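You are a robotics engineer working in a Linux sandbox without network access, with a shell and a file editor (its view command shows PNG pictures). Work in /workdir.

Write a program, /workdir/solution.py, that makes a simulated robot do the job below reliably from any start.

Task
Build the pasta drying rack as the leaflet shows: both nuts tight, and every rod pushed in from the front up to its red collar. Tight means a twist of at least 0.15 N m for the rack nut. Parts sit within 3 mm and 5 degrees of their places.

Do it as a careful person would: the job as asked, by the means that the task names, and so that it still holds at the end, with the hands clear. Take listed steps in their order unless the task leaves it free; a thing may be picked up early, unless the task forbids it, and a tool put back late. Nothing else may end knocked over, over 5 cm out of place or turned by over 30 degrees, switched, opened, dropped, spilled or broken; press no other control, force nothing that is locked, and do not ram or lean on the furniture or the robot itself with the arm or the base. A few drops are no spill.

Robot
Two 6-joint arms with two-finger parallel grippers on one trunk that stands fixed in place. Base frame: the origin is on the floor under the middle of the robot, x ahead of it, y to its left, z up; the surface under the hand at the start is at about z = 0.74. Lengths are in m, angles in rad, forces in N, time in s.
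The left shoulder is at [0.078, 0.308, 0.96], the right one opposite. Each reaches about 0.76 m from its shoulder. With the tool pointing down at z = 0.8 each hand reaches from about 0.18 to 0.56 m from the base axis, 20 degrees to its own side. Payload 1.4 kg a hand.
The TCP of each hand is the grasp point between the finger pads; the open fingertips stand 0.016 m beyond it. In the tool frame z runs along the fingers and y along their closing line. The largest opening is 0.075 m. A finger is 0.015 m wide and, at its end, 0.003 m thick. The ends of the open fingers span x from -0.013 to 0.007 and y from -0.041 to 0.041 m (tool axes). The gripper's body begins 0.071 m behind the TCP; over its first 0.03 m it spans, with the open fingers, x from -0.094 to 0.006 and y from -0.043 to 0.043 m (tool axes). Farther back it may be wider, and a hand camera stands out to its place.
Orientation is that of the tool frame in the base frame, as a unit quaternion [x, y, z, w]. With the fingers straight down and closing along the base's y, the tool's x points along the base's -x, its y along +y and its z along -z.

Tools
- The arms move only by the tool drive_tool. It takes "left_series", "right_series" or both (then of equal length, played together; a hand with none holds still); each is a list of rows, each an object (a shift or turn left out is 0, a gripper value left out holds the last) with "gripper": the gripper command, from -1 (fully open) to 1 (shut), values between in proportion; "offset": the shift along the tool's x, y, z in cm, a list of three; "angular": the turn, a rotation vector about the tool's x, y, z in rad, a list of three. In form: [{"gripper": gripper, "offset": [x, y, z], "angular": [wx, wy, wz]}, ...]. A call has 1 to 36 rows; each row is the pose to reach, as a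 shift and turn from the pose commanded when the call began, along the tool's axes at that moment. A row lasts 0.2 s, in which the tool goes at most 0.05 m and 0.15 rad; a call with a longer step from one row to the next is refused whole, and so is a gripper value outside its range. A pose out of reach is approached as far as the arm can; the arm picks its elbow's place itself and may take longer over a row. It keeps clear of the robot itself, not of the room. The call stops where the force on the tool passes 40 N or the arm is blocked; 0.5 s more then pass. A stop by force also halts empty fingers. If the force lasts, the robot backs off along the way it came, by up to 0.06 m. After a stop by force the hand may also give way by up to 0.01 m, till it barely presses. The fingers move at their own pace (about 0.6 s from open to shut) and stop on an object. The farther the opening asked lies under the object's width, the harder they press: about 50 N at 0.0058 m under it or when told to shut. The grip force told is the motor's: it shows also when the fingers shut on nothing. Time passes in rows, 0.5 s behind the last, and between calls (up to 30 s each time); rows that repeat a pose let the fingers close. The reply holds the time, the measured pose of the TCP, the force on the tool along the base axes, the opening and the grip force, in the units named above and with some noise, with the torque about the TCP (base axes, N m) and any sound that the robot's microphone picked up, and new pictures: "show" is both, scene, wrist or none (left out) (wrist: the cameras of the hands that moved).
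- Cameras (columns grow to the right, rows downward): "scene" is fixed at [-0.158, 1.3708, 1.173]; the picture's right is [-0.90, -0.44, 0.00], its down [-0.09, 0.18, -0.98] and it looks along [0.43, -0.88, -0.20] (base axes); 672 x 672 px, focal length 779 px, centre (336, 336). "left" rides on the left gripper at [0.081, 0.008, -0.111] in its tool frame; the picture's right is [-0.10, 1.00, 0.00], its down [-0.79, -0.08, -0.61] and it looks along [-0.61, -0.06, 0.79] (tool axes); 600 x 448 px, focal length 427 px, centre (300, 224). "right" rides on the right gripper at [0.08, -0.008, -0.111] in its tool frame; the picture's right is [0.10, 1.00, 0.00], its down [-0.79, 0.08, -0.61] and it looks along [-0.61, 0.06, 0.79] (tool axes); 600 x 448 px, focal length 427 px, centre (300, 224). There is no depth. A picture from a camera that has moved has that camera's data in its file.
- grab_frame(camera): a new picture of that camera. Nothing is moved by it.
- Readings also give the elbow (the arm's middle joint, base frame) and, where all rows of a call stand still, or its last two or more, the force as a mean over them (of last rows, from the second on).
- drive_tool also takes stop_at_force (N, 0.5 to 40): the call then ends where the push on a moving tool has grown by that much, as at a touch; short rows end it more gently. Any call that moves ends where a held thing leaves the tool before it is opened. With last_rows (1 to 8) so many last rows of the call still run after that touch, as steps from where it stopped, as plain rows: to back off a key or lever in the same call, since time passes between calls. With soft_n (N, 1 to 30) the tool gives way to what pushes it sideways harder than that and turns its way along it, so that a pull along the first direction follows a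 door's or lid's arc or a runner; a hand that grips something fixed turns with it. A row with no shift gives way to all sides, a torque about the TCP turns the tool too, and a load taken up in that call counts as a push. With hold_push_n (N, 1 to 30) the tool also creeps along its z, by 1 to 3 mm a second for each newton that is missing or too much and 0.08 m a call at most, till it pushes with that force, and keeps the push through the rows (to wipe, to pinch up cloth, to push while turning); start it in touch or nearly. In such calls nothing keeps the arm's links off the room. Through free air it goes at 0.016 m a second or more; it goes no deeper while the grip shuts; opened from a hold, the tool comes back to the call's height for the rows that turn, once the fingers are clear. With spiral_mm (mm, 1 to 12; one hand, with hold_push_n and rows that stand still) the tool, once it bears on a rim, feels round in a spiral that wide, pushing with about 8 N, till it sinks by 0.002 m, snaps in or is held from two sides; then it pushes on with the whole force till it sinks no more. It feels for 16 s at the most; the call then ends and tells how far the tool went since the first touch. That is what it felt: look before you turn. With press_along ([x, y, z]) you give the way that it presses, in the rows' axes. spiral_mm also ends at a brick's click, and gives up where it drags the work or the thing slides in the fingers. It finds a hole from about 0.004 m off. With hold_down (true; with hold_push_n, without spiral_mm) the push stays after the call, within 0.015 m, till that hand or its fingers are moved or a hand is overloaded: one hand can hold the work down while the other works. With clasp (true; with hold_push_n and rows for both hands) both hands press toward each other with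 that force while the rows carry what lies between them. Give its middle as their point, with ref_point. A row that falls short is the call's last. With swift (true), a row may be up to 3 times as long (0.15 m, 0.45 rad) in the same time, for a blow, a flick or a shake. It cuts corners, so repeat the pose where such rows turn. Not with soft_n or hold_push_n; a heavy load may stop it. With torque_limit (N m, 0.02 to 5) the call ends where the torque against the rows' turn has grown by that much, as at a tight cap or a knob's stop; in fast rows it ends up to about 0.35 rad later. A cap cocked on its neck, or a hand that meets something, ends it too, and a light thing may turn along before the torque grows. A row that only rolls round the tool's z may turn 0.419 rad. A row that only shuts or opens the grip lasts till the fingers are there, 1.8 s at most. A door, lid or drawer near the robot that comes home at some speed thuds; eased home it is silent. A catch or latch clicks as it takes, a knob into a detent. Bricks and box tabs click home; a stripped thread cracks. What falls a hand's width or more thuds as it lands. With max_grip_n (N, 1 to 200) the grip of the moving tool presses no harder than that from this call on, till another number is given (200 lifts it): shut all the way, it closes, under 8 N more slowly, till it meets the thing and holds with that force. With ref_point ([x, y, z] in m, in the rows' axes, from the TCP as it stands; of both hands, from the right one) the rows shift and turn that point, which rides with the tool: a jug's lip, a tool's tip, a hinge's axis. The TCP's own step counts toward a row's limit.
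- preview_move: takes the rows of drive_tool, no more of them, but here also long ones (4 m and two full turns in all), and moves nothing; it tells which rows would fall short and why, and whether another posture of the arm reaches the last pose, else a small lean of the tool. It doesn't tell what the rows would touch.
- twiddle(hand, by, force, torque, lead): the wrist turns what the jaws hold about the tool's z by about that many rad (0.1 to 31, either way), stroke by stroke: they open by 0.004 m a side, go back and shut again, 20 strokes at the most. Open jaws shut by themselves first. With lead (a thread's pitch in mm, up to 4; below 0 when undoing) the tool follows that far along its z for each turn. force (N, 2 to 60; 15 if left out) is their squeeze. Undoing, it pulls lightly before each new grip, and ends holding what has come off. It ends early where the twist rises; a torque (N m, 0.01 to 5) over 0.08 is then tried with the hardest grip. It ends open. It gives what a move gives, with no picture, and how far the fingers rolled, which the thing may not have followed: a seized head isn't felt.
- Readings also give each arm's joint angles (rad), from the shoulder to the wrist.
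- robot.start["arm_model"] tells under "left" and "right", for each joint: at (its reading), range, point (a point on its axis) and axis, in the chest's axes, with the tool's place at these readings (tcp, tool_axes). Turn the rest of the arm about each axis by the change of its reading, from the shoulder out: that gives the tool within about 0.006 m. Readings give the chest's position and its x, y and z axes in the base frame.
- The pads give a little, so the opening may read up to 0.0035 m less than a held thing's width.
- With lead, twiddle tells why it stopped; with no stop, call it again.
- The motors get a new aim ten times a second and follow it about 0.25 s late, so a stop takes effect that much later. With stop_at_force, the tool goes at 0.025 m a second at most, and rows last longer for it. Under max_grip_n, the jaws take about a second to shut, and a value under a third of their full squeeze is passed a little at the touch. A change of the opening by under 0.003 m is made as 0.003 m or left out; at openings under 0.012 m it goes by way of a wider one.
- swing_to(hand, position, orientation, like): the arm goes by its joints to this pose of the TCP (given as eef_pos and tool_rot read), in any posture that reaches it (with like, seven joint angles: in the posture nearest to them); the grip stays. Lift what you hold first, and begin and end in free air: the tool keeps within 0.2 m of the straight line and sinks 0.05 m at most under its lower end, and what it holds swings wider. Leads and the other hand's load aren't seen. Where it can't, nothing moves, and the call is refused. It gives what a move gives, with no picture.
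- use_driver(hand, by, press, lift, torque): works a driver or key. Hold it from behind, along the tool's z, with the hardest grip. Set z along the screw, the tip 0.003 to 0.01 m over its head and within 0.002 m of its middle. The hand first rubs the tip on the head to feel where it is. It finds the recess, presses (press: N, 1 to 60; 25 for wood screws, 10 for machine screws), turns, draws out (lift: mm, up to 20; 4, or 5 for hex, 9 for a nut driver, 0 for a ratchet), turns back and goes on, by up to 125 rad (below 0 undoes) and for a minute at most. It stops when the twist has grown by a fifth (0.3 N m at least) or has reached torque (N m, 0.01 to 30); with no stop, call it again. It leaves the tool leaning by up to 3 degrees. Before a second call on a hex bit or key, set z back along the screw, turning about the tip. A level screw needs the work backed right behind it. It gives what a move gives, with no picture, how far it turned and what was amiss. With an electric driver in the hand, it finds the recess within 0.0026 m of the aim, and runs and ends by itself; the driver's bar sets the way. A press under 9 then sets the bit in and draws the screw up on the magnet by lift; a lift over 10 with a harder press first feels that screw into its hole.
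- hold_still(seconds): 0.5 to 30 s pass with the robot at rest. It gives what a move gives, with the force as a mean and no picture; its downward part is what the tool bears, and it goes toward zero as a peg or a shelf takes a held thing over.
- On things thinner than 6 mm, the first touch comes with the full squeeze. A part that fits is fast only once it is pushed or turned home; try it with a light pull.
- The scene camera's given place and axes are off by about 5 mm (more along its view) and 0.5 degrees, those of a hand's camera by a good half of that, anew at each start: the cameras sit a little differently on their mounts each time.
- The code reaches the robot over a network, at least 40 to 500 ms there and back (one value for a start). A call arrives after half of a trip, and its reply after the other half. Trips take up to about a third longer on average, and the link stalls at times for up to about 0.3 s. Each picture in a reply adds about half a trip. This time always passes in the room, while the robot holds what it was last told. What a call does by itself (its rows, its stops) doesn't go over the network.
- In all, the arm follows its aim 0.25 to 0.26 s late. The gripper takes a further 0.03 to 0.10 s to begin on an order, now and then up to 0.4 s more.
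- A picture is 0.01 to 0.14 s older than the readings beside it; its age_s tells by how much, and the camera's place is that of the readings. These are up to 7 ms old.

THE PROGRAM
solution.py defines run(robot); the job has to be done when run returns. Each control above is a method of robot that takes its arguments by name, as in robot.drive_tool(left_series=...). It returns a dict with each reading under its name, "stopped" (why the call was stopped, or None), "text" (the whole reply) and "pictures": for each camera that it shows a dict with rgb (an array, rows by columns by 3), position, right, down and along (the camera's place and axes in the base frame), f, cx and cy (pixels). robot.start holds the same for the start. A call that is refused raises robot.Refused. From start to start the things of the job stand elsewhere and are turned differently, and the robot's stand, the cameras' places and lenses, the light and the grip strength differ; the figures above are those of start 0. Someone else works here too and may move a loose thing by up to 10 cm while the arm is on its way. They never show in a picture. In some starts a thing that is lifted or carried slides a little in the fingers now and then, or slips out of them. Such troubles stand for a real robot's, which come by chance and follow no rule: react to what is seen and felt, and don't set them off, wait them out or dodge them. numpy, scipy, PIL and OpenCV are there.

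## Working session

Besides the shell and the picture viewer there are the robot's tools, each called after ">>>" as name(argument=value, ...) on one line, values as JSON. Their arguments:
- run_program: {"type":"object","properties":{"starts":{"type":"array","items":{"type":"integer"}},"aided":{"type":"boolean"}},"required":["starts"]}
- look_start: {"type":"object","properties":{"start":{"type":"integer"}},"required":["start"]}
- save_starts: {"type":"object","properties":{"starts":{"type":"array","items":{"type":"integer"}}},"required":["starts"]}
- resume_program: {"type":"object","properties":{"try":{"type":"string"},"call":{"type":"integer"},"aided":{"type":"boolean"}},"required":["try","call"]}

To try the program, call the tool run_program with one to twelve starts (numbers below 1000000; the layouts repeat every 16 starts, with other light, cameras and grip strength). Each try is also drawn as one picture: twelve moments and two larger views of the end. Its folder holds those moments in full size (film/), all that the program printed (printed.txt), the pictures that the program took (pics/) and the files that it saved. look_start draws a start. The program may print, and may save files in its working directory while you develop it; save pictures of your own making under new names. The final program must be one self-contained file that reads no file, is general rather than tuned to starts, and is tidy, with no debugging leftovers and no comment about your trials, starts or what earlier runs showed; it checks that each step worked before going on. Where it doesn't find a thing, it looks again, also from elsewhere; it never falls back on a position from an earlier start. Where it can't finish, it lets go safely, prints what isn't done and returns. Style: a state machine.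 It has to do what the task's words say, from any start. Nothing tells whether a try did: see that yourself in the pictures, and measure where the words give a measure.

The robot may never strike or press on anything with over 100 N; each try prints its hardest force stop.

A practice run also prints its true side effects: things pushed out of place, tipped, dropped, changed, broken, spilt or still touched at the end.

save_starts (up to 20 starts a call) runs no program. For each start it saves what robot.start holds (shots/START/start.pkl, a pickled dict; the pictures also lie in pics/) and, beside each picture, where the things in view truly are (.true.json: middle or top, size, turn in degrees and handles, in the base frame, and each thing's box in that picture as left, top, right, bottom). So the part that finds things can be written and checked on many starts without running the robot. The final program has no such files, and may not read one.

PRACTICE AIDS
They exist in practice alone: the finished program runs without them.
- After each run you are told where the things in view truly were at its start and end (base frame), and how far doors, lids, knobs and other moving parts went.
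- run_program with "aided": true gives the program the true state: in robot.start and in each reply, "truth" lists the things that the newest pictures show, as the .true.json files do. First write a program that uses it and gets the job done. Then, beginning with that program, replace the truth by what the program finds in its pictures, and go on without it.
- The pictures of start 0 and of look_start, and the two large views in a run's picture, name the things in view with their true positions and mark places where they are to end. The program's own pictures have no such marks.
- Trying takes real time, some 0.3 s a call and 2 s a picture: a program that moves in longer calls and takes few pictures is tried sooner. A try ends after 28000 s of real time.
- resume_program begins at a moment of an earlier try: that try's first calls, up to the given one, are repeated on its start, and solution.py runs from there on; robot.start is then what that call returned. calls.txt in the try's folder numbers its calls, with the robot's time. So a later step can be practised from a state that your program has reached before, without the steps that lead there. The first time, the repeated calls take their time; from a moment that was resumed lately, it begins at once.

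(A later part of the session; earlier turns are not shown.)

```bash
cd /workdir; sed -n 330,600p src/60_skills.py
```

```text
            world.calibrate(pictures, widest)
        return pictures

    def explore(self, pictures, around, count):
        """Adds pictures of the least seen places on the table near around, and yields after each."""
        places = np.array(list(itertools.product((0.2, 0.31, 0.42, 0.53, 0.62), np.arange(-0.55, 0.56, 0.11))))
        remote = np.linalg.norm(places[:, None] - np.array(around)[:, :2], axis=2).min(1) / 0.2
        for _ in range(count):
            best = np.argmin(Map(pictures).views(places) + remote)
            remote[best] += 1
            for arm in sorted(filter(self.is_idle, self.arms), key=lambda arm: -arm.sign * places[best, 1]):
                picture = self.watch(arm, np.r_[places[best], TABLE], elevation=65, distance=0.3)
                if picture:
                    pictures.append(picture)
                    yield
                    break

    def inspect(self, place, distance):
        """Pictures of a place from several sides."""
        pictures = []
        for arm in sorted(filter(self.is_idle, self.arms), key=lambda arm: norm(arm.points[0] - place)):
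            if len(pictures) < 3:
                self.park(arm.partner)
                for swing, elevation in ((-50, 45), (50, 45), (0, 65))[:3 - len(pictures)]:
                    facing = turn(swing * DEG * EZ) @ (arm.points[0] - place)
                    pictures += filter(None, [self.watch(arm, place, (), elevation, distance, facing)])
        return pictures

    def hunt(self, part):
        """Seeks a part that has been moved or has fallen, and may lie any way. Returns whether it was found."""
        world, pictures, tried = self.world, [self.world.look("scene")], []
        known = [solid.corners(world.where(other)) for other in world.known() if other.kind in MASS
                 and (other.kind == "nut") == (part.kind == "nut") for solid in other.solids]
        last = [] if part.last_pose is None else [part.last_pose]
        spread = STRAY * ([0.7, 0.7, 0.7, 3, 3, 3] if part.kind == "nut" else 1)

        def middle(frame):
            return apply(frame, part.cloud.mean(0))

        for _ in self.explore(pictures, [middle(frame) for frame in last or [world.where(self.base)]], 14):
            places = [middle(guesses[0]) for guesses in Map(pictures, known).leads(part.kind)]
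            places = [place for place in list(map(middle, last)) * part.haunts + places
                      if all(norm(place - other) > 0.04 for other in tried)]
            if places:
                tried.append(places[0])
                pictures += self.inspect(places[0], 0.2 if part.kind == "nut" else 0.28)
                near = [guess for guesses in Map(pictures, known).leads(part.kind) for guess in guesses
                        if norm(middle(guess) - places[0]) < 0.1]
                if self.admit(part.kind, near + last * part.haunts, spread, pictures[1:]):
                    world.cover = world.fit(pictures[1:], [part], world.cover, False, worth=0.1)
                    world.absorb()
                    return True
        return False

    # ---- taking and laying down

    def choices(self, part):
        return [(grip.cost, arm, grip) for arm in self.arms for grip in grips_of(part.kind)]

    def pick_options(self, part, frame, choices):
        """Those of the choices (cost, arm, grip) in which a part at frame can be taken, best first."""
        options, spaces = [], {}
        for cost, arm, grip in ranked(choices):
            if len(options) >= 4 and cost > ranked(options)[3][0]:
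                break
            if (arm, grip.opening) not in spaces:
                spaces[arm, grip.opening] = self.room(arm, grip.opening, ignore=[part])
                spaces[arm, grip.opening].add(part, frame)
            for symmetry in symmetries_of(part.kind):
                tool = frame @ symmetry @ grip.frame
                if tool[2, 2] > 0.1 or (part.kind in ("nut", "rod") and abs(tool[2, 1]) > 0.3):
                    continue
                found = self.reach(spaces[arm, grip.opening], [tool, tool @ BACK])
                if found and arm.solve(shifted(tool, LIFT), found[1][0]) is not None:
                    options.append((cost + found[0] + self.whim(), arm, grip, symmetry))
        return ranked(options)

    def meet(self, giver, between):
        """A pose of the giver's tool, easy on both arms, with the other tool at between from it."""
        arms = giver, giver.partner
        place = self.random.uniform((0.27, -0.12, 0.88), (0.45, 0.12, 1.15))
        easy = np.concatenate([(0.6 * arm.sign, 0, 1.9, 0, np.pi / 2, 0) for arm in arms])
        easy += self.random.normal(0, 1, 12) * np.tile([0.2, 0.2, 0.2, 0.5, 0.4, 0.9], 2)
        joints, weights = easy.copy(), np.r_[[100] * 3, [30] * 3, [12] * 3, np.tile([1, 0.5, 1, 1, 1.5, 0.7], 2)]
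        for _ in range(12):
            (first, *screws), (second, *others) = arms[0].nominal(joints[:6]), arms[1].nominal(joints[6:])
            goal = first @ between
            own, other = (np.hstack([cross(axes, frame[:3, 3] - points), axes]).T
                          for frame, (points, axes) in ((goal, screws), (second, others)))
            slopes = np.vstack([np.hstack([-own, other]), np.hstack([0 * own, other])[:3], np.eye(12)])
            miss = np.r_[difference(goal, second), place - second[:3, 3], easy - joints]
            step = np.linalg.lstsq(slopes * weights[:, None], miss * weights, rcond=None)[0]
            joints += step / max(1, np.abs(step).max() / 0.6)
        return arms[0].nominal(joints[:6])[0]

    def plan_hand_over(self, giver, tool, grip_frame, part, choices):
        """Cost, a posture of the giver, whose tool is now so turned, and the grip and symmetry in which the
        other hand can take the part there in one of the choices. None if there is none."""
        taker, options = giver.partner, []
        pairs = [(cost, grip, symmetry, inverse(grip_frame) @ symmetry @ grip.frame)
                 for cost, arm, grip in ranked(choices) if arm is taker and np.abs(grip.frame[:3, 1]).max() > 0.99
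                 for symmetry in symmetries_of(part.kind)]
        pairs = [pair for pair in pairs if giver.hand_gap(pair[3], pair[1].opening) > 0.012]
        carrying = self.room(giver, carried=[(part, inverse(grip_frame))], opening=0.06)
        for count in range(600 if pairs else 0):
            if len(options) >= 8 or (options and count > 150):
                break
            cost, grip, symmetry, between = pairs[int(len(pairs) * self.random.random() ** 2)]
            meeting = self.meet(giver, between)
            given = self.reach(carrying, [meeting, meeting @ BACK], 0.008)
            if given and carrying.gap(given[1][0]) > 0.02:
                space = Space(self.world, taker, [part], [], grip.opening, given[1][0])
                space.add(part, meeting @ inverse(grip_frame))
                taken = self.reach(space, [meeting @ between, meeting @ between @ BACK], 0.002)
                if taken:
                    swing = norm(difference(meeting, tool)[3:])
                    options.append((cost + given[0] + taken[0] + swing, given[1][0], grip, symmetry))
        dbg('hand-over options', len(pairs), len(options), count if pairs else None, [round(o[0], 2) for o in options])
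        return cheapest(options)

    def confirm(self, arm, part):
        """Looks at a part that is about to be taken; it may have been moved."""
        in_hand = part.is_held()
        self.track(arm.side, {part: np.array([1, 1, 1, 5, 5, 5] if in_hand else [1, 1, 0, 0, 0, 5]) * 0.0005})
        dbg('confirm', part.kind, tuple(part.seen))
        if part.seen.is_amiss(0.25):
            if not in_hand:
                self.world.lose(part)
            raise Setback("the %s is not where it was" % part.kind)

    def grasp(self, arm, part, grip, symmetry):
        """Shuts a hand on a part; the other hand lets go if it holds it. The width tells by which sides
        the beam is held."""
        world = self.world
        world.relabel(part, symmetry)

        def goal():
            return world.where(part) @ grip.frame

        postures = [arm.solve(goal() @ BACK), arm.solve(goal())]
        self.make_room(arm, postures)
        self.go(arm, postures[0], grip.opening)
        self.confirm(arm, part)
        arm.grip, arm.retreat = grip, goal() @ BACK
        self.glide(arm, goal() @ pose((0, 0, -0.025)))
        self.confirm(arm, part)
        self.glide(arm, goal() @ pose((0, 0, -0.015)), goal(), pace=0.4)
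        arm.settle(goal(), close=0.0013, square=0.03, tries=3)
        width = arm.set_fingers(0)
        dbg('grasp', part.kind, arm.side, 'width', mm(width), 'miss', mm((inverse(goal()) @ arm.tool())[:3, 3]))
        other = BEAM_SIZE[1:].sum() - grip.width
        if part.kind == "beam" and abs(width - other) < 0.0015:
            quarter = pose(rotation=turn(np.pi / 2 * EX))
            world.relabel(part, quarter)
            arm.grip = grip._replace(frame=inverse(quarter) @ grip.frame, width=other)
        if not -0.005 < width - arm.grip.width < 0.009:
            raise Setback("the %s hand did not get hold of the %s" % (arm.side, part.kind))
        giver, tool = part.parent, arm.tool()
        world.put(part, tool @ clasped(part.kind, inverse(tool) @ world.where(part)), [0.0012] * 3 + [0.02] * 3, arm)
        arm.load, arm.retreat = MASS[part.kind], None
        if isinstance(giver, Arm):
            self.let_go(giver)

    def check_hold(self, arm):
        """Finds how the held part lies in the fingers now."""
        self.feel_hold(arm)
        part = self.held(arm)
        self.track(arm.side, {part: SLIP}, 0.75)
        if part.seen.is_amiss():
            self.track("scene", {part: SLIP})
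        if part.seen.is_amiss() and self.is_idle(arm.partner):
            if self.watch(arm.partner, self.world.where(part)[:3, 3], distance=0.3):
                self.track(arm.partner.side, {part: SLIP})
        if part.seen.is_amiss():
            raise Setback("the %s is not to be made out in the hand" % part.kind)

    def seek_in_hand(self, arm):
        """Tries whether the held part fits better elsewhere in the fingers, as the other hand sees it."""
        part = self.held(arm)
        self.world.loosen(part, SLIP / 2)
        self.world.recover(self.world.look(arm.partner.side), part)

    def let_go(self, arm, retreat=None):
        arm.load, arm.retreat = 0, arm.tool() @ BACK if retreat is None else retreat
        arm.set_fingers(arm.grip.opening)
        self.withdraw(arm)

    def pick_up(self, part, finals, every):
        """Lifts a part in one of the final grips, or else in the one from which it is best handed over."""
        frame = self.world.where(part)
        option, hand_over = cheapest(self.pick_options(part, frame, finals)), None
        if option is None:
            options = [option for arm in self.arms for option in
                       self.pick_options(part, frame, [choice for choice in every if choice[1] is arm])[:2]]
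            if not options:
                raise Setback("the %s is out of reach" % part.kind)
            plans = [self.plan_hand_over(arm, frame @ symmetry @ grip.frame,
                                         inverse(clasped(part.kind, inverse(grip.frame))), part, finals)
                     for _, arm, grip, symmetry in options]
            option, hand_over = min(zip(options, plans), key=lambda pair: pair[0][0] + (pair[1] or [100])[0])
        cost, arm, grip, symmetry = option
        dbg('pick', part.kind, arm.side, 'cost %.2f' % cost, mm(grip.frame[:3, 3]), dg(np.arccos(-grip.frame[2, 2])))
        self.grasp(arm, part, grip, symmetry)
        arm.retreat = shifted(arm.tool(), LIFT)
        self.withdraw(arm)
        self.check_hold(arm)
        return hand_over

    def lay_down(self, arm, wanted=()):
        """Lays the held part on a free spot among the others, where it is best taken again, in one of the
        wanted grips if that can be."""
        world, part, options = self.world, self.held(arm), []
        choices = list(wanted) + [(20 + cost, *choice) for cost, *choice in self.choices(part)]
        space = self.room(arm, arm.grip.opening)
        places = np.array([frame[:3, 3] for frame in self.first_poses.values()])
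        poses = [rest @ symmetry for rest in rests_of(part.kind) for symmetry in symmetries_of(part.kind)]
        poses = [frame for frame in poses if (frame @ inverse(part.frame))[2, 2] < -0.4]
        for _ in range(2000 if poses else 0):
            x, y, _ = self.random.dirichlet([0.1] * len(places)) @ places
            frame = flat(x, y, TABLE, self.random.uniform(-np.pi, np.pi)) @ poses[self.random.integers(len(poses))]
            tool = frame @ inverse(part.frame)
            tips = np.vstack([apply(finger, hull.points) for finger, hull in arm.hand(tool, arm.grip.opening)])
            rise = max(0, TABLE + 0.003 - tips[:, 2].min())
            tool = shifted(tool, rise * EZ)
            found = (rise < 0.01 and self.is_clear(part, frame, 0.03)
                     and self.reach(space, [shifted(tool, 0.04 * EZ), tool, tool @ BACK], -0.003))
            if found:
                cost = found[0] + 100 * rise + (cheapest(self.pick_options(part, frame, choices)) or [100])[0]
                options.append((cost, found[1], frame, rise))
            if len(options) >= 16:
                break
        if not options:
            raise Setback("there is no room to lay the %s down" % part.kind)
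        cost, postures, frame, rise = cheapest(options)
        dbg('lay down', part.kind, mm(frame[:3, 3]), frame[:3, LONG_AXIS[part.kind]].round(2), cost, mm(rise))
        self.make_room(arm, postures)
        self.go(arm, postures[0])
        self.track(arm.side, {part: SLIP}, 0.75)
        arm.retreat, goal = arm.tool(), shifted(frame, rise * EZ) @ inverse(part.frame)
        self.glide(arm, shifted(goal, 0.006 * EZ), pace=0.4)
        self.feed(arm, shifted(goal, -0.001 * EZ), -EZ, None, 2.5, 0.004)
        arm.relax()
        world.put(part, frame, LYING * [1, 1, 1, 1, 1, 3])
        self.let_go(arm)
        self.track(arm.side, {part: STILL})

    def fetch(self, part, plan):
        """Gets a part into a grip for which plan(arm, grip, least gap) finds a way to put it in, passing it
        from hand to hand or laying it down if need be. Returns the arm and that way."""
        every = self.choices(part)
        finals = [(cost + way[0], arm, grip) for cost, arm, grip in every for way in [plan(arm, grip, 0.003)] if way]
        if not finals:
            raise Setback("neither arm can bring the %s to its place" % part.kind)
        for _ in range(6):
            hand_over = None if part.is_held() else self.pick_up(part, finals, every)
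            arm, grip_frame = part.parent, inverse(part.frame)
            way = plan(arm, arm.grip._replace(frame=grip_frame), -0.002)
            if way:
                return arm, way
            hand_over = (hand_over or self.plan_hand_over(arm, arm.tool(), grip_frame, part, finals)
                         or self.plan_hand_over(arm, arm.tool(), grip_frame, part, every))
            if hand_over is None:
                self.lay_down(arm, finals)
                continue
            self.make_room(arm, hand_over[1:2])
            self.go(arm, hand_over[1])
            self.check_hold(arm)
            self.track("scene", {part: STILL})
            self.grasp(arm.partner, part, *hand_over[2:])
            self.check_hold(arm.partner)
        raise Setback("no grip on the %s lets it be put in" % part.kind)
```

```bash
cd /workdir; cat src/40_world.py
```

```text
# ---------------------------------------------------------------- the filter

class Tally(namedtuple("Tally", "matched expected visible")):
    """Points of an outline: those that were found, that should have been found, and that were in view."""

    def share(self):
        return self.matched / (self.visible + 4)

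    def score(self, fine=0.5):
        return self.matched - fine * (self.expected - self.matched)

    def is_amiss(self, least=0.3):
        return self.expected > 12 and self.matched < least * (self.expected + 4)

    def __add__(self, other):
        return Tally(*(int(a + b) for a, b in zip(self, other)))


UNSEEN = Tally(0, 0, 0)


class Part:
    """frame is relative to parent: None (the world), an arm's tool or another part. seen tells of the last picture."""

    def __init__(self, kind, block):
        self.kind, self.block, self.shapes = kind, block, shapes_of(kind)
        self.solids = [shape for shape in self.shapes if shape.half is not None]
        self.cloud = np.vstack([np.zeros(3)] + [apply(shape.frame, shape.cloud()) for shape in self.solids])
        self.parent = self.frame = self.last_pose = None
        self.seen, self.placed, self.haunts = UNSEEN, False, False

    def is_held(self):
        return isinstance(self.parent, Arm)


class World:
    """One Kalman filter over the errors of arms and cameras and the poses of the parts."""
    COUNTS = {"base": 1, "beam": 1, "rest": 1, "post": 2, "nut": 2, "rod": len(HOLES), "fingers": 1}

    def __init__(self, robot):
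        self.robot = robot
        size = len(Arm.ERROR_MEAN)
        self.blocks = {"left": slice(0, size), "right": slice(size, 2 * size), "scene": slice(2 * size, 2 * size + 6)}
        kinds = [kind for kind, count in self.COUNTS.items() for _ in range(count)]
        self.parts = [Part(kind, slice(2 * size + 6 * i, 2 * size + 6 * i + 6)) for i, kind in enumerate(kinds, 1)]
        self.state = np.r_[Arm.ERROR_MEAN, Arm.ERROR_MEAN, np.zeros(6 + 6 * len(kinds))]
        self.cover = np.diag(np.r_[Arm.ERROR_SPREAD, Arm.ERROR_SPREAD, 0.006, 0.006, 0.012, [0.01] * 3,
                                   np.full(6 * len(kinds), 0.01)] ** 2)
        self.arms = {side: Arm(robot, side, self.state[self.blocks[side]]) for side in SIDES}
        for side, other in (SIDES, SIDES[::-1]):
            self.arms[side].partner = self.arms[other]
        self.first_belief = self.state.copy(), self.cover.copy()
        self.casts = {camera: Picture(camera, data).colour_cast() for camera, data in robot.start["pictures"].items()}

    def all(self, kind):
        return [part for part in self.parts if part.kind == kind]

    def known(self):
        return [part for part in self.parts if part.frame is not None]

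    def where(self, thing):
        if thing is None:
            return np.eye(4)
        if isinstance(thing, Arm):
            return thing.tool()
        return self.where(thing.parent) @ thing.frame @ nudge(self.state[thing.block])

    def sensitivity(self, thing):
        """The thing's twist for a change in each entry of the state."""
        if isinstance(thing, Part):
            result = self.sensitivity(thing.parent)
            result[:, thing.block] = adjoint(self.where(thing))
            return result
        result = np.zeros((6, len(self.state)))
        if thing is not None:
            result[:, self.blocks[thing.side]] = thing.sensitivity(thing.joints, thing.play)
        return result

    def doubt(self, thing, other, point):
        """Standard deviations (world axes) of the place and turn of thing, at a point, against other."""
        slopes = adjoint(pose(-np.asarray(point))) @ (self.sensitivity(thing) - self.sensitivity(other))
        return np.sqrt(np.diag(slopes @ self.cover @ slopes.T))

    def put(self, part, frame, spread, parent=None):
        """Starts a part afresh at a world pose, with these standard deviations."""
        part.parent, part.frame = parent, inverse(self.where(parent)) @ frame
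        self.cover[part.block] = self.cover[:, part.block] = 0
        self.loosen(part, np.maximum(spread, 2e-5))

    def loosen(self, part, spread, about=None):
        """Adds to a part's doubt, along and about the axes of a frame. Left out, these are the axes of
        the tool that holds the part, or else the world's."""
        frame = self.where(part)
        if about is None:
            about = part.parent.tool() if part.is_held() else pose(frame[:3, 3])
        axes = adjoint(inverse(frame) @ about) * spread
        self.cover[part.block, part.block] += axes @ axes.T

    def relabel(self, part, symmetry):
        """Describes the part by another of its symmetric poses."""
        axes = np.kron(np.eye(2), symmetry[:3, :3].T)
        part.frame = part.frame @ symmetry
        self.cover[part.block] = axes @ self.cover[part.block]
        self.cover[:, part.block] = self.cover[:, part.block] @ axes.T

    def lose(self, part):
        """Gives up a part's place, and the places of the parts on it. One of the rack still counts as an obstacle."""
        for child in self.known():
            if child.parent is part:
                self.lose(child)
        part.last_pose, part.haunts = self.where(part), isinstance(part.parent, Part)
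        part.parent, part.frame, part.placed = None, None, False

    def age(self):
        """Slop is forgotten as the joints move."""
        for side, arm in self.arms.items():
            index = np.arange(len(self.state))[self.blocks[side]][Arm.SLOP]
            keep = np.exp(-arm.travel / 0.15)
            self.state[index] *= keep
            self.cover[index] *= keep[:, None]
            self.cover[:, index] *= keep
            self.cover[index, index] += (1 - keep ** 2) * Arm.ERROR_SPREAD[Arm.SLOP] ** 2
            arm.travel[:] = 0

    def locate(self, picture):
        """Sets the picture's camera pose from the state and returns its sensitivity."""
        arm, block = self.arms.get(picture.camera), self.blocks[picture.camera]
        result = np.zeros((6, len(self.state)))
        if arm:
            picture.frame = arm.true(*picture.posture)[0] @ arm.camera_seat()
            result[:, block] = arm.sensitivity(*picture.posture)
        else:
            picture.frame = picture.told @ nudge(self.state[block])
        result[:, block.stop - 6:block.stop] = adjoint(picture.frame)
        return result

    def grab(self, camera):
        picture = Picture(camera, self.robot.grab_frame(camera=camera)["pictures"][camera], self.casts[camera])
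        arm = self.arms.get(camera)
        if arm:
            joints = arm.solve(picture.told @ inverse(arm.seat), arm.joints, arm.nominal, margin=-0.1)
            arm.note(arm.joints if joints is None else joints)
            picture.posture = arm.joints, arm.play
        self.age()
        self.locate(picture)
        self.mask(picture)
        return picture

    def probe(self, camera, spreads):
        """Where a new picture puts parts that may have given way for now. The filter stays as it is."""
        picture = self.grab(camera)
        state, cover, frames = self.state.copy(), self.cover.copy(), [part.frame for part in self.parts]
        for part, spread in spreads.items():
            self.loosen(part, *spread)
        self.update(picture, slacks=[0])
        result = [self.where(part) for part in spreads]
        self.state[:], self.cover = state, cover
        for part, frame in zip(self.parts, frames):
            part.frame = frame
        return result

    def mask(self, picture):
        hulls = [solid.corners(np.eye(4)) for solid in ROBOT_STAND]
        for side, arm in self.arms.items():
            pieces = arm.hulls()
            hulls += [apply(frame, hull.points) for frame, hull in (pieces[:7] if side == picture.camera else pieces)]
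        picture.mask_out(hulls)

    def look(self, camera):
        picture = self.grab(camera)
        self.update(picture)
        return picture

    def edge_points(self, picture, part, frames):
        """For each of the part's shapes: pixels, depths, normals and twist slopes of its visible outline."""
        eye, to_camera = picture.frame[:3, 3], inverse(picture.frame)
        for shape in part.shapes:
            frame = frames[part] @ shape.frame
            pieces = shape.outline(apply(inverse(frame), eye)) if shape.kind else []
            if not pieces:
                continue
            points, along, out = (np.vstack(column) for column in zip(*pieces))
            points, along, out = apply(frame, points), along @ frame[:3, :3].T, out @ frame[:3, :3].T
            seen = apply(to_camera, points)
            keep = picture.is_free(picture.project(seen), seen[:, 2])
            for other, other_frame in frames.items():
                for solid in other.solids if keep.any() and self.may_hide(other_frame, other, eye, points) else ():
                    if solid is not shape and (shape.outer or other is not part):
                        local = inverse(other_frame @ solid.frame)
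                        keep &= ~solid.hides(apply(local, eye), apply(local, points))
            if keep.any():
                points, seen = points[keep], seen[keep]
                plane = cross(points - eye, along[keep])
                plane *= np.sign((plane * out[keep]).sum(1))[:, None]
                size = np.linalg.norm((plane @ picture.frame[:3, :2]), axis=1, keepdims=True) + 1e-12
                slope = plane / size * picture.focal / seen[:, 2:]
                yield (picture.project(seen), seen[:, 2], plane @ picture.frame[:3, :2] / size, shape,
                       np.hstack([slope, cross(points, slope)]))

    @staticmethod
    def may_hide(frame, part, eye, points):
        rays = unit(points - eye)
        way = frame[:3, 3] - eye
        return (way @ way - (rays @ way) ** 2).min() < (part.cloud ** 2).sum(1).max() * 1.1

    def fit(self, pictures, parts, cover, live, prior=None, widest=60, worth=1.0):
        """Moves the state so that the outlines fit the pictures, narrowing the search as it firms up.

        The cameras of live pictures move with the state; other pictures tell of the parts alone.
        Returns the new covariance."""
        prior, weight = self.state.copy() if prior is None else prior, np.linalg.inv(cover)
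        narrowing, system, finished = 1.0, weight, False
        while not finished:
            cameras = [self.locate(picture) if live else None for picture in pictures]
            frames = {part: self.where(part) for part in self.known()}
            found = []
            for part, (picture, camera) in itertools.product(parts, zip(pictures, cameras)):
                edges = list(self.edge_points(picture, part, frames))
                if not edges:
                    continue
                relative = self.sensitivity(part) - (camera if live else self.sensitivity(part.parent))
                slopes = np.vstack([edge[4] for edge in edges])
                blur = np.sqrt(((slopes @ (relative @ cover @ relative.T)) * slopes).sum(1))
                reach = np.maximum(3, narrowing * np.clip(3 * blur, 4, widest))
                pieces = np.split(reach, np.cumsum([len(edge[0]) for edge in edges])[:-1])
                offsets, scores, blind = (np.concatenate(column) for column in zip(*(
                    picture.find_edges(*edge[:4], piece) for edge, piece in zip(edges, pieces))))
                found.append((part, reach, relative, slopes, offsets, scores, blind))
            finished = all(entry[1].max() <= 3 for entry in found)
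            step = np.zeros(len(prior))
            for share in np.geomspace(0.6, 0.22, 5):
                system, pull = weight.copy(), weight @ (prior - self.state)
                for part in parts:
                    part.seen = UNSEEN
                for part, reach, relative, slopes, offsets, scores, blind in found:
                    width, rows = np.maximum(0.8, share * reach), np.arange(len(slopes))
                    misses = offsets - (slopes @ (relative @ step))[:, None]
                    trust = scores / (1 + (misses / width[:, None]) ** 2) ** 2
                    best, hits = trust.argmax(1), ((scores > 0.2) & (np.abs(misses) < 1.5)).any(1)
                    part.seen += hits.sum(), (hits | ~blind).sum(), len(rows)
                    weighted = slopes.T * trust[rows, best] / np.maximum(1, width) ** 2 / (1 + len(rows) / 60)
                    system += relative.T @ (weighted @ slopes) @ relative
                    pull += relative.T @ (weighted @ offsets[rows, best])
                step = np.linalg.solve(system, pull)
            self.state += step
            narrowing *= 0.6
        cover = np.linalg.inv(weight + worth * (system - weight))
        return (cover + cover.T) / 2

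    def update(self, picture, slacks=(0, 0.012)):
        """Takes in a new picture. If it fits badly, a much less certain arm is tried as well."""
        parts, prior, results = self.known(), self.state.copy(), []
        for slack in slacks:
            self.state[:], cover = prior, self.cover.copy()
            if picture.camera in self.arms:
                index = np.arange(len(prior))[self.blocks[picture.camera]][Arm.SLOP]
                cover[index, index] += slack ** 2
            cover = self.fit([picture], parts, cover, True)
            tallies = [part.seen for part in parts]
            total = sum(tallies, UNSEEN)
            results.append((total.matched * (0.9 if slack else 1), self.state.copy(), cover, tallies))
            if total.matched >= 0.75 * total.expected or picture.camera not in self.arms:
                break
        _, self.state[:], self.cover, tallies = max(results, key=lambda result: result[0])
        for part, tally in zip(parts, tallies):
            part.seen = tally
        self.absorb()
        self.locate(picture)

    def fit_seat(self, arm, pictures):
        """Corrects the seat of a hand's camera by where the open fingers show in its pictures."""
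        fingers, picture = self.all("fingers")[0], self.grab(arm.side)
        picture.image = np.max([picture.image] + [other.image for other in pictures], 0)
        picture.mask_out([])
        self.put(fingers, arm.tool(), [0.0004] * 3 + [0.003] * 3, arm)
        self.cover = self.fit([picture], [fingers], self.cover, True, widest=25)
        dbg('seat', arm.side, mm(arm.errors[22:]), fingers.seen)
        self.state[fingers.block] = 0
        fingers.parent = fingers.frame = None
        self.first_belief = self.state.copy(), self.cover.copy()

    def aim(self, picture):
        """Fits the room's camera alone, from guess after guess, since a rod in a row is easily taken for the next."""
        block, prior, cover, results = self.blocks["scene"], self.state.copy(), 1e-9 * np.eye(len(self.state)), []
        tilts = sorted(itertools.product(np.arange(-3, 4) * 0.011, repeat=2), key=lambda tilt: np.hypot(*tilt))
        guesses = [self.state[block].copy()] + [(0, 0, 0, *tilt, 0) for tilt in tilts]
        prior[block], cover[block, block] = 0, self.first_belief[1][block, block]
        for guess in guesses:
            self.state[block] = guess
            self.fit([picture], self.known(), cover, True, prior, 12)
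            tally = sum((part.seen for part in self.known()), UNSEEN)
            results.append((-tally.matched, self.state[block].copy()))
            dbg('aim', mm(guess), mm(self.state[block]), tally)
            if not tally.is_amiss(0.75):
                break
        self.state[:], self.state[block] = prior, cheapest(results)[1]

    def calibrate(self, pictures, widest):
        """Fits the arms, the cameras and the parts on the table to all pictures at once, from the first belief on."""
        prior, self.cover = self.first_belief[0], self.first_belief[1].copy()
        for part in self.known():
            self.put(part, self.where(part), [0.03, 0.03, 0.0002, 0.001, 0.001, 0.1])
        self.cover = self.fit(pictures, self.known(), self.cover, True, prior, widest, 0.1)
        self.absorb()
        for picture in pictures:
            self.locate(picture)

    def tally(self, picture, part):
        self.fit([picture], [part], 1e-12 * np.eye(len(self.state)), False)
        return part.seen

    def recover(self, picture, part):
        """Seeks a part that fits badly farther off, and moves it there if it then fits clearly better.
        For a held part, which may have turned and slid between the fingers, the other cameras have a say."""
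        tallies = {picture: part.seen}
        for camera in self.casts if part.is_held() else ():
            if camera != picture.camera:
                other = self.look(camera)
                tallies[other] = part.seen
        frame, first, before = self.where(part), (part.frame, self.cover), sum(tallies.values(), UNSEEN)

        def attempt(guess, spread):
            self.cover = first[1].copy()
            self.put(part, guess, spread, part.parent)
            self.cover = self.fit(list(tallies), [part], self.cover, False, worth=1 / len(tallies))
            self.absorb()
            self.loosen(part, spread / 4)
            change = difference(self.where(part), frame)
            cost = 200 * norm(change[:3]) + 10 * norm(change[3:]) - part.seen.score(1)
            return cost, part.frame, self.cover, part.seen

        if part.is_held():
            tool, slip = part.parent.tool(), np.array([0.005, 0.0008, 0.005, 0.015, 0.07, 0.015])
            attempts = [attempt(tool @ inverse(part.parent.grip.frame), slip / 2)]
            attempts += [attempt(turned(frame, angle * DEG * tool[:3, 1], tool[:3, 3]), slip)
                         for angle in (0, -12, 12, -26, 26, -45, 45)]
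            middle = tool @ cheapest(attempts)[1]
            attempts += [attempt(shifted(middle, shift * middle[:3, LONG_AXIS[part.kind]]), slip / 2)
                         for shift in (-0.008, 0.008, -0.017, 0.017, -0.027, 0.027)]
        else:
            attempts = [attempt(frame, size * np.array([1, 1, 0, 0, 0, 10])) for size in (0.004, 0.01)]
        for cost, part.frame, self.cover, after in ranked(attempts):
            is_better = -cost > before.score(1) + 6 and after.matched > 1.08 * before.matched + 2
            if is_better and after.share() > 0.5 and not any(
                    tally.share() > 0.6 and self.tally(view, part).matched < 0.5 * tally.matched
                    for view, tally in tallies.items()):
                dbg('recovered', part.kind, mm(difference(self.where(part), frame)[:3]), dg(difference(self.where(part), frame)[3:]), tuple(after), 'from', tuple(before))
                part.seen = after
                return
        (part.frame, self.cover), part.seen = first, before

    def absorb(self):
        for part in self.known():
            part.frame = part.frame @ nudge(self.state[part.block])
            self.state[part.block] = 0

    def trial(self, part, frame, spread, pictures):
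        """The tally of a missing part that is fitted alone from a guessed pose, and the pose that it comes to."""
        self.put(part, frame, spread)
        self.fit(pictures, [part], self.cover, False)
        self.absorb()
        frame, part.frame = part.frame, None
        return part.seen, frame
```

```bash
cd /workdir; grep -n -E "=====|SETBACK|INJECT|inject" runs/039_start132/dbg.txt | head -80; cat dev/inject3.py; cat runs/039_start132/printed.txt | tail -40
```

```text
1:===== SURVEY call 0 t 0.0
22:===== SHIFT call 39 t 61.4
24:===== POST call 39 t 61.4
86:!!!!! SETBACK POST the post cannot be lined up call 103
87:===== RECOVER call 103 t 188.2
92:===== POST call 110 t 206.8
147:!!!!! SETBACK POST the post cannot be lined up call 162
148:===== RECOVER call 162 t 290.4
149:!!!!! SETBACK RECOVER the post slipped out of the left hand call 165
150:===== RECOVER call 165 t 310.2
152:===== SEARCH call 172 t 323.0
171:===== POST call 181 t 357.8
362:!!!!! SETBACK POST the post does not go into its place call 401
363:===== RECOVER call 401 t 663.6
368:===== POST call 407 t 674.4
547:!!!!! SETBACK POST the post does not go into its place call 616
548:===== RECOVER call 616 t 930.9
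553:===== POST call 622 t 941.5
646:!!!!! SETBACK POST the post does not go into its place call 757
647:===== RECOVER call 757 t 1087.3
648:!!!!! SETBACK RECOVER there is no room to lay the post down call 761
649:===== RECOVER call 761 t 1097.5
654:===== POST call 765 t 1105.5
744:!!!!! SETBACK POST the post does not go into its place call 904
745:===== RECOVER call 904 t 1262.1
750:===== POST call 910 t 1272.6
930:!!!!! SETBACK POST the post does not go into its place call 1111
931:===== RECOVER call 1111 t 1556.9
932:!!!!! SETBACK RECOVER there is no room to lay the post down call 1115
933:===== RECOVER call 1115 t 1567.4
938:===== POST call 1119 t 1575.1
1152:!!!!! SETBACK POST the post does not go into its place call 1372

# posts dropped or slid on purpose (dev only); stops after the posts
_travel = Bench.travel
def _drop_travel(self, arm, path, opening):
    part = self.held(arm)
    if not hasattr(self, 'inj'):
        self.inj, self.decided = np.random.default_rng(int(self.robot.start['pictures']['scene']['rgb'].sum())), {}
    if part and path and part.kind == 'post':
        key = self.world.parts.index(part)
        if key not in self.decided:
            self.decided[key] = self.inj.random() < 0.85
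        if self.decided[key]:
            self.decided[key] = False
            k = min(len(path), max(1, int(self.inj.uniform(0.05, 1.05) * len(path))))
            self.follow(arm, path[:k], opening)
            dbg('#### DROP', part.kind, mm(self.world.where(part)[:3, 3]), 'call', self.robot.n)
            arm.set_fingers(min(0.07, arm.opening + (0.02 if self.inj.random() < 0.4 else 0.045))); self.robot.hold_still(seconds=1.0); arm.set_fingers(0)
            self.feel_hold(arm)
            return _travel(self, arm, path[k - 1:], opening)
    return _travel(self, arm, path, opening)
Bench.travel = _drop_travel
_next = Job.next_state
def _next_state(self):
    s = _next(self)
    return 'DONE' if s == 'BEAM' else s
Job.next_state = _next_state
POST: the post cannot be lined up
POST: the post cannot be lined up
RECOVER: the post slipped out of the left hand
POST: the post does not go into its place
POST: the post does not go into its place
POST: the post does not go into its place
RECOVER: there is no room to lay the post down
POST: the post does not go into its place
POST: the post does not go into its place
RECOVER: there is no room to lay the post down
POST: the post does not go into its place
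Not done: 2 x post, 1 x beam, 2 x nut, 9 x rod
```

```bash
cd /workdir; sed -n 147,260p runs/039_start132/dbg.txt | cut -c1-200; ls runs/039_start132 runs/039_start132/film
```

```text
!!!!! SETBACK POST the post cannot be lined up call 162
===== RECOVER call 162 t 290.4
!!!!! SETBACK RECOVER the post slipped out of the left hand call 165
===== RECOVER call 165 t 310.2
  pic 44 c172 scene jump [-0.   0.   0.1] [-0.  0. -0.] 0.4s base:33/43/43 beam:41/41/41 rest:23/23/23 post:92/93/93 nut:28/29/29,28/30/30
===== SEARCH call 172 t 323.0
  pic 45 c173 scene jump [-0.   0.   0.1] [-0.  0. -0.] 0.4s base:34/43/43 beam:41/41/41 rest:23/23/23 post:92/93/93 nut:28/29/29,28/30/30
watch left off 0.0 rise 35 0
  pic 46 c175 left jump [-0.6  0.2 -0.2] [-0.07  0.07 -0.15] 0.2s base:33/52/52 beam:54/55/55 rest:48/48/48 nut:15/17/17
sticks [(0.44, [416.2, 250.2, 810.7], [-0.9, 0.07, 0.42]), (0.23, [760.0, 225.8, 797.3], [-0.98, 0.09, 0.19])]
watch left off 0.0 rise 50 0
  pic 47 c177 left jump [ 0.6 -0.3 -0. ] [ 0.04 -0.07 -0.18] 0.2s base:44/65/65 beam:47/47/47 rest:32/32/32
watch left off -12.5 rise 35 0
  pic 48 c179 left jump [0.  0.2 0.1] [ 0.04  0.04 -0.04] 0.3s base:39/61/61 rest:37/37/37 nut:14/14/15
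watch left off 12.5 rise 65 0
  pic 49 c181 left jump [0.3 0.1 0. ] [-0.06 -0.31 -0.04] 0.3s base:25/46/46 rest:9/11/11 nut:2/2/2
sticks [(0.71, [515.9, 268.1, 785.2], [-0.73, -0.68, 0.01]), (0.68, [492.7, 249.8, 784.5], [0.84, 0.43, -0.34]), (0.24, [765.0, 232.4, 796.0], [0.05, 1.0, 0.0])]
admit post [585.4 335.  777.9] [-0.74 -0.68  0.02] (214, 269, 312)
admit post [584.8 335.7 781. ] [-0.73 -0.68  0.01] (141, 189, 250)
admit post [564.3 287.9 754.3] [-0.83 -0.46  0.3 ] (83, 224, 296)
admit post [417.7 208.8 814.1] [ 0.81  0.5  -0.3 ] (84, 258, 353)
admit post [558.7 294.8 753.7] [-0.78 -0.55  0.29] (102, 201, 278)
admit post [420.  207.  811.5] [ 0.8   0.49 -0.33] (73, 262, 357)
found post [517.6 272.6 780.2] [-0.74 -0.68  0.02]
===== POST call 181 t 357.8
pick post left cost 4.97 [  0.   0. 120.] 65.0
  pic 50 c184 left jump [-1.3 -1.1  0.3] [ 0.03  0.06 -0.08] 0.5s base:12/12/12 post:65/66/87
confirm post (65, 66, 87)
  pic 51 c186 left jump [-0.3 -0.3  0. ] [ 0.02  0.04 -0.04] 0.3s base:12/12/12 post:63/71/88
confirm post (63, 71, 88)
grasp post left width 25.6 miss [-0.7 -1.5 -1.2]
  pic 52 c190 left jump [-0.4 -0.3 -0.4] [-0.02  0.11  0.  ] 0.5s base:5/5/5 post:45/53/54
      held post est-true [-23.9 -20.8   3.5] true [0.531, 0.284, 0.81] -103.0 92 inhand [-108.8    1.5   51.2] [-0.17 -0.34 -0.43]
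  pic 53 c192 left jump [0.  0.8 1.4] [-0.32 -0.24  0.18] 0.4s base:34/34/34 beam:94/99/99 rest:58/58/58 post:12/12/12,42/49/54
      held post est-true [-1.8  1.1 30.8] true [0.454, 0.207, 0.889] -84.0 180 inhand [-109.     1.3   51. ] [-0.14 -0.46 -0.33]
  pic 54 c193 scene jump [-0.   0.1  0. ] [-0. -0. -0.] 0.3s base:38/44/44 beam:40/40/40 rest:23/23/23 post:92/93/93,62/75/97 nut:28/29/29,29/30/30
      held post est-true [-1.6  0.8 31.1] true [0.454, 0.207, 0.889] -84.0 180 inhand [-108.6    1.    51.1] [ 0.04 -0.42 -0.33]
doubts [1.7]
watch right off 11.08 rise 22 0.05
  pic 55 c195 right jump [ 0.  -0.7  0.1] [-0.05  0.06 -0.15] 0.3s base:67/76/76 beam:35/40/41 post:21/22/32 nut:22/22/24
      held post est-true [-1.1  1.8 32.6] true [0.455, 0.206, 0.889] -84.0 179 inhand [-108.5    1.1   51. ] [-0.   -0.43 -0.35]
  pic 56 c196 right jump [ 0.  -0.1  0. ] [ 0.    0.   -0.01] 0.2s base:68/76/76 beam:35/40/41 post:21/22/32 nut:22/22/24
      held post est-true [-1.   1.8 32.6] true [0.455, 0.206, 0.889] -84.0 179 inhand [-108.4    1.1   51. ] [ 0.05 -0.45 -0.38]
  pic 57 c197 scene jump [-0.   0.   0.1] [-0.  0. -0.] 0.3s base:37/43/43 beam:41/41/41 rest:45/45/45 post:92/93/93,49/66/88 nut:28/29/29,29/30/30
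      held post est-true [-1.1  1.6 32.8] true [0.455, 0.206, 0.889] -84.0 179 inhand [-107.9    1.1   51.7] [-0.01 -0.04 -0.36]
  pic 58 c198 left jump [0.1 0.1 0.1] [-0.01  0.04  0.02] 0.3s base:34/34/34 beam:87/89/89 rest:57/57/58 post:12/12/12,44/50/54
      held post est-true [-2.3  1.6 31.3] true [0.455, 0.206, 0.889] -84.0 179 inhand [-108.6    1.    51.1] [ 0.06 -0.41 -0.3 ]
doubts [0.8]
  pic 59 c206 right jump [-0. -0. -0.] [0.   0.01 0.01] 0.2s base:65/68/68 beam:35/40/41 post:16/23/35 nut:21/21/24
      held post est-true [-0.4  1.9 28.4] true [0.454, 0.204, 0.87] -84.0 179 inhand [-108.6    1.2   51.1] [-0.11 -0.42 -0.27]
  pic 60 c207 scene jump [-0.  0.  0.] [-0.  0. -0.] 0.3s base:31/36/37 beam:41/41/41 rest:46/46/46 post:92/93/93,43/74/90 nut:28/29/29,29/30/30
      held post est-true [-0.5  1.9 28.5] true [0.454, 0.204, 0.87] -84.0 179 inhand [-108.6    1.1   51.2] [-0.15 -0.37 -0.23]
  pic 61 c208 left jump [-0.5  1.2  2.8] [-0.71  0.27  0.13] 0.5s base:32/34/34 beam:95/97/97 rest:46/46/56 post:16/16/16,22/35/53
      held post est-true [-2.5  1.4 31.1] true [0.454, 0.204, 0.87] -84.0 179 inhand [-108.6    1.    51.1] [-0.23 -0.37 -0.14]
recovered post [  1.6  -1.  -12.2] [ 0.07 -0.52  0.62] (119, 162, 190) from (81, 132, 178)
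line up post 5.3
  pic 62 c216 right jump [0. 0. 0.] [ 0.01 -0.    0.01] 0.3s base:64/66/66 beam:36/39/40 post:17/27/37 nut:21/21/24
      held post est-true [-1.  -0.4 23.2] true [0.454, 0.207, 0.872] -85.0 179 inhand [-119.7   -0.2   56.3] [ 0.45 -0.65 -0.01]
  pic 63 c217 scene jump [-0.  0.  0.] [-0.  0. -0.] 0.3s base:31/36/36 beam:41/41/41 rest:46/46/46 post:92/93/93,53/82/89 nut:28/29/29,28/30/30
      held post est-true [-1.   0.4 23.1] true [0.454, 0.207, 0.872] -85.0 179 inhand [-120.2   -0.3   55.5] [ 0.53 -0.82 -0.01]
  pic 64 c218 left jump [ 0.9 -0.5 -2. ] [ 0.46 -0.08 -0.02] 0.7s base:30/30/30 beam:91/93/93 rest:62/62/62 post:15/15/15,49/50/53
      held post est-true [-1.8  0.5 19. ] true [0.454, 0.207, 0.872] -85.0 179 inhand [-120.2   -0.2   55.8] [ 0.41 -0.86  0.06]
recovered post [ 0.5 -1.1 -0.8] [-0.36 -0.15  0.35] (141, 177, 191) from (119, 159, 179)
line up post 2.6
  pic 65 c221 right jump [-0. -0.  0.] [0.01 0.01 0.01] 0.4s base:59/65/65 beam:38/40/40 post:18/33/37 nut:21/21/24
      held post est-true [-0.7  0.8 18.4] true [0.452, 0.206, 0.876] -86.0 180 inhand [-121.3    0.1   57.1] [ 0.5  -0.61 -0.09]
  pic 66 c222 scene jump [-0.  0.  0.] [-0. -0. -0.] 0.2s base:31/36/36 beam:41/41/41 rest:46/46/46 post:92/93/93,62/82/89 nut:28/29/29,28/30/30
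      held post est-true [-0.7  0.8 18.5] true [0.452, 0.206, 0.876] -86.0 180 inhand [-121.3    0.1   57.1] [ 0.51 -0.59 -0.1 ]
  pic 67 c223 left jump [ 0.1 -0.  -0.4] [ 0.    0.05 -0.01] 0.4s base:31/31/31 beam:97/98/98 rest:52/52/62 post:19/19/19,46/51/56
      held post est-true [-1.2  0.6 17.3] true [0.451, 0.206, 0.876] -86.0 180 inhand [-121.2   -0.2   56.6] [ 0.19 -0.77  0.2 ]
line up post 2.9
  pic 68 c226 right jump [-0.1 -0.  -0. ] [-0.01  0.02  0.01] 0.2s base:61/66/66 beam:33/38/39 post:20/33/37 nut:22/22/24
      held post est-true [-0.7  1.6 18.9] true [0.453, 0.205, 0.876] -85.0 179 inhand [-121.3   -0.2   56.6] [ 0.16 -0.77  0.2 ]
  pic 69 c227 scene jump [-0.  0.  0.] [-0. -0. -0.] 0.2s base:30/35/35 beam:41/41/41 rest:46/46/46 post:92/93/93,62/82/90 nut:28/29/29,29/30/30
      held post est-true [-0.7  1.5 18.8] true [0.453, 0.205, 0.876] -85.0 179 inhand [-121.3   -0.2   56.7] [ 0.14 -0.75  0.21]
  pic 70 c228 left jump [ 0.  -0.2 -0.2] [ 0.03 -0.01 -0.03] 0.2s base:31/31/31 beam:96/98/98 rest:54/54/62 post:18/18/18,42/45/56
      held post est-true [-2.1  1.3 17.3] true [0.453, 0.205, 0.876] -85.0 179 inhand [-121.3   -0.3   56.6] [ 0.07 -0.79  0.27]
line up post 2.2
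   feed left 15.1 force 0.0 [-1.5 -1.3  2.7]
   feed left 14.9 force 0.0 [0.6 0.8 2.7]
   feed left 14.2 force 2.5 [-0.3  0.4  3.8]
   feed left 12.7 force 5.0 [0.3 0.5 8.1]
   feed left 11.6 force 7.5 [0.1 0.8 9.6]
lowered post [0. 0. 0.] left 10.5 2.4
  pic 71 c247 right jump [-0. -0.  0.] [0.   0.01 0.01] 0.4s base:62/67/67 beam:35/38/39 post:21/33/37 nut:22/22/24
      held post est-true [-0.1  0.1 18.1] true [0.453, 0.206, 0.878] -85.0 180 inhand [-121.3   -0.4   56.7] [ 0.04 -0.8   0.09]
  pic 72 c248 scene jump [0. 0. 0.] [-0. -0. -0.] 0.2s base:31/36/36 beam:41/41/41 rest:46/46/46 post:92/93/93,63/82/89 nut:28/29/29,29/30/30
      held post est-true [-0.2  0.7 18. ] true [0.453, 0.206, 0.878] -85.0 180 inhand [-121.6   -0.5   56.2] [ 0.11 -0.79  0.15]
  pic 73 c249 left jump [0.1 0.5 0.2] [-0.07 -0.06  0.1 ] 0.2s base:32/32/32 beam:93/97/97 rest:54/54/63 post:20/20/20,43/45/57
      held post est-true [-1.4  0.4 16.7] true [0.453, 0.206, 0.878] -85.0 180 inhand [-122.    -0.3   56.2] [-0.16 -1.01  0.43]
line up post 1.0
   feed left 15.5 force 0.0 [ 4.4  2.6 -0.2]
   feed left 14.8 force 0.0 [2.4 1.  2. ]
   feed left 14.0 force 2.5 [4.2 2.9 4.1]
   feed left 12.3 force 5.0 [-0.1 -0.2  7.2]
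   feed left 12.4 force 5.0 [0.9 1.6 7.5]
   feed left 11.2 force 7.5 [-0.5  1.4  9.8]
lowered post [0. 0. 0.] left 10.4 4.4
  pic 74 c269 right jump [-0.  0. -0.] [ 0.01 -0.    0.01] 0.3s base:63/66/66 beam:34/38/39 post:23/34/37 nut:21/21/24
      held post est-true [ 0.2  1.4 17.5] true [0.454, 0.204, 0.878] -85.0 180 inhand [-122.1    0.4   56.4] [-0.27 -1.    0.13]
  pic 75 c270 scene jump [-0.  0.  0.] [-0. -0. -0.] 0.2s base:31/35/36 beam:41/41/41 rest:46/46/46 post:92/93/93,55/79/88 nut:28/29/29,29/30/30
      held post est-true [ 0.1  1.4 17.6] true [0.454, 0.204, 0.878] -85.0 180 inhand [-121.9    0.3   56.7] [-0.27 -0.8   0.17]
  pic 76 c271 left jump [-0.1 -0.2 -0. ] [-0.02  0.06 -0.03] 0.3s base:32/32/32 beam:94/95/95 rest:50/50/63 post:20/20/20,45/47/56
      held post est-true [-1.2  1.4 16.7] true [0.454, 0.204, 0.878] -85.0 180 inhand [-122.2   -0.4   56.2] [-0.32 -1.1   0.53]
line up post 1.8
  pic 77 c276 right jump [-0.  0. -0.] [0.   0.   0.01] 0.1s base:62/66/66 beam:34/37/39 post:21/32/37 nut:22/22/24
      held post est-true [-0.8  1.4 17. ] true [0.455, 0.205, 0.878] -84.0 180 inhand [-122.1   -0.5   56.2] [-0.26 -1.11  0.52]
  pic 78 c277 scene jump [0. 0. 0.] [-0. -0. -0.] 0.4s base:30/36/36 beam:41/41/41 rest:46/46/46 post:92/93/93,56/81/89 nut:28/29/29,29/30/30
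      held post est-true [-0.8  1.4 17. ] true [0.455, 0.205, 0.878] -84.0 180 inhand [-122.    -0.5   56.2] [-0.27 -1.05  0.53]
  pic 79 c278 left jump [-0.  0.  0.] [-0.   -0.07 -0.  ] 0.3s base:32/32/32 beam:92/95/95 rest:55/55/63 post:20/20/20,45/46/56
      held post est-true [-2.2  1.6 17.2] true [0.455, 0.205, 0.877] -84.0 180 inhand [-122.1   -0.4   56.2] [-0.36 -1.1   0.56]
line up post 1.2
  pic 80 c286 right jump [-0.  0. -0.] [0.   0.   0.01] 0.1s base:63/66/66 beam:33/37/39 post:22/33/37 nut:23/23/24
      held post est-true [-0.1  0.9 17.9] true [0.454, 0.205, 0.877] -84.0 180 inhand [-122.1   -0.3   56.1] [-0.4  -1.12  0.54]
runs/039_start132:
c0.job
c103.job
c110.job
c1111.job
c1115.job
c1119.job
c162.job
c165.job
c172.job
c181.job
c39.job
c401.job
c407.job
c616.job
c622.job
c757.job
c761.job
c765.job
c904.job
c910.job
calls.txt
dbg.txt
film
film.png
fit
log.pkl
pics
printed.txt
solution.py

runs/039_start132/film:
00_0s.png
01_548s.png
02_857s.png
03_1273s.png
04_1368s.png
05_1504s.png
06_1625s.png
07_1699s.png
08_1766s.png
09_1830s.png
10_1897s.png
11_1966s.png
```

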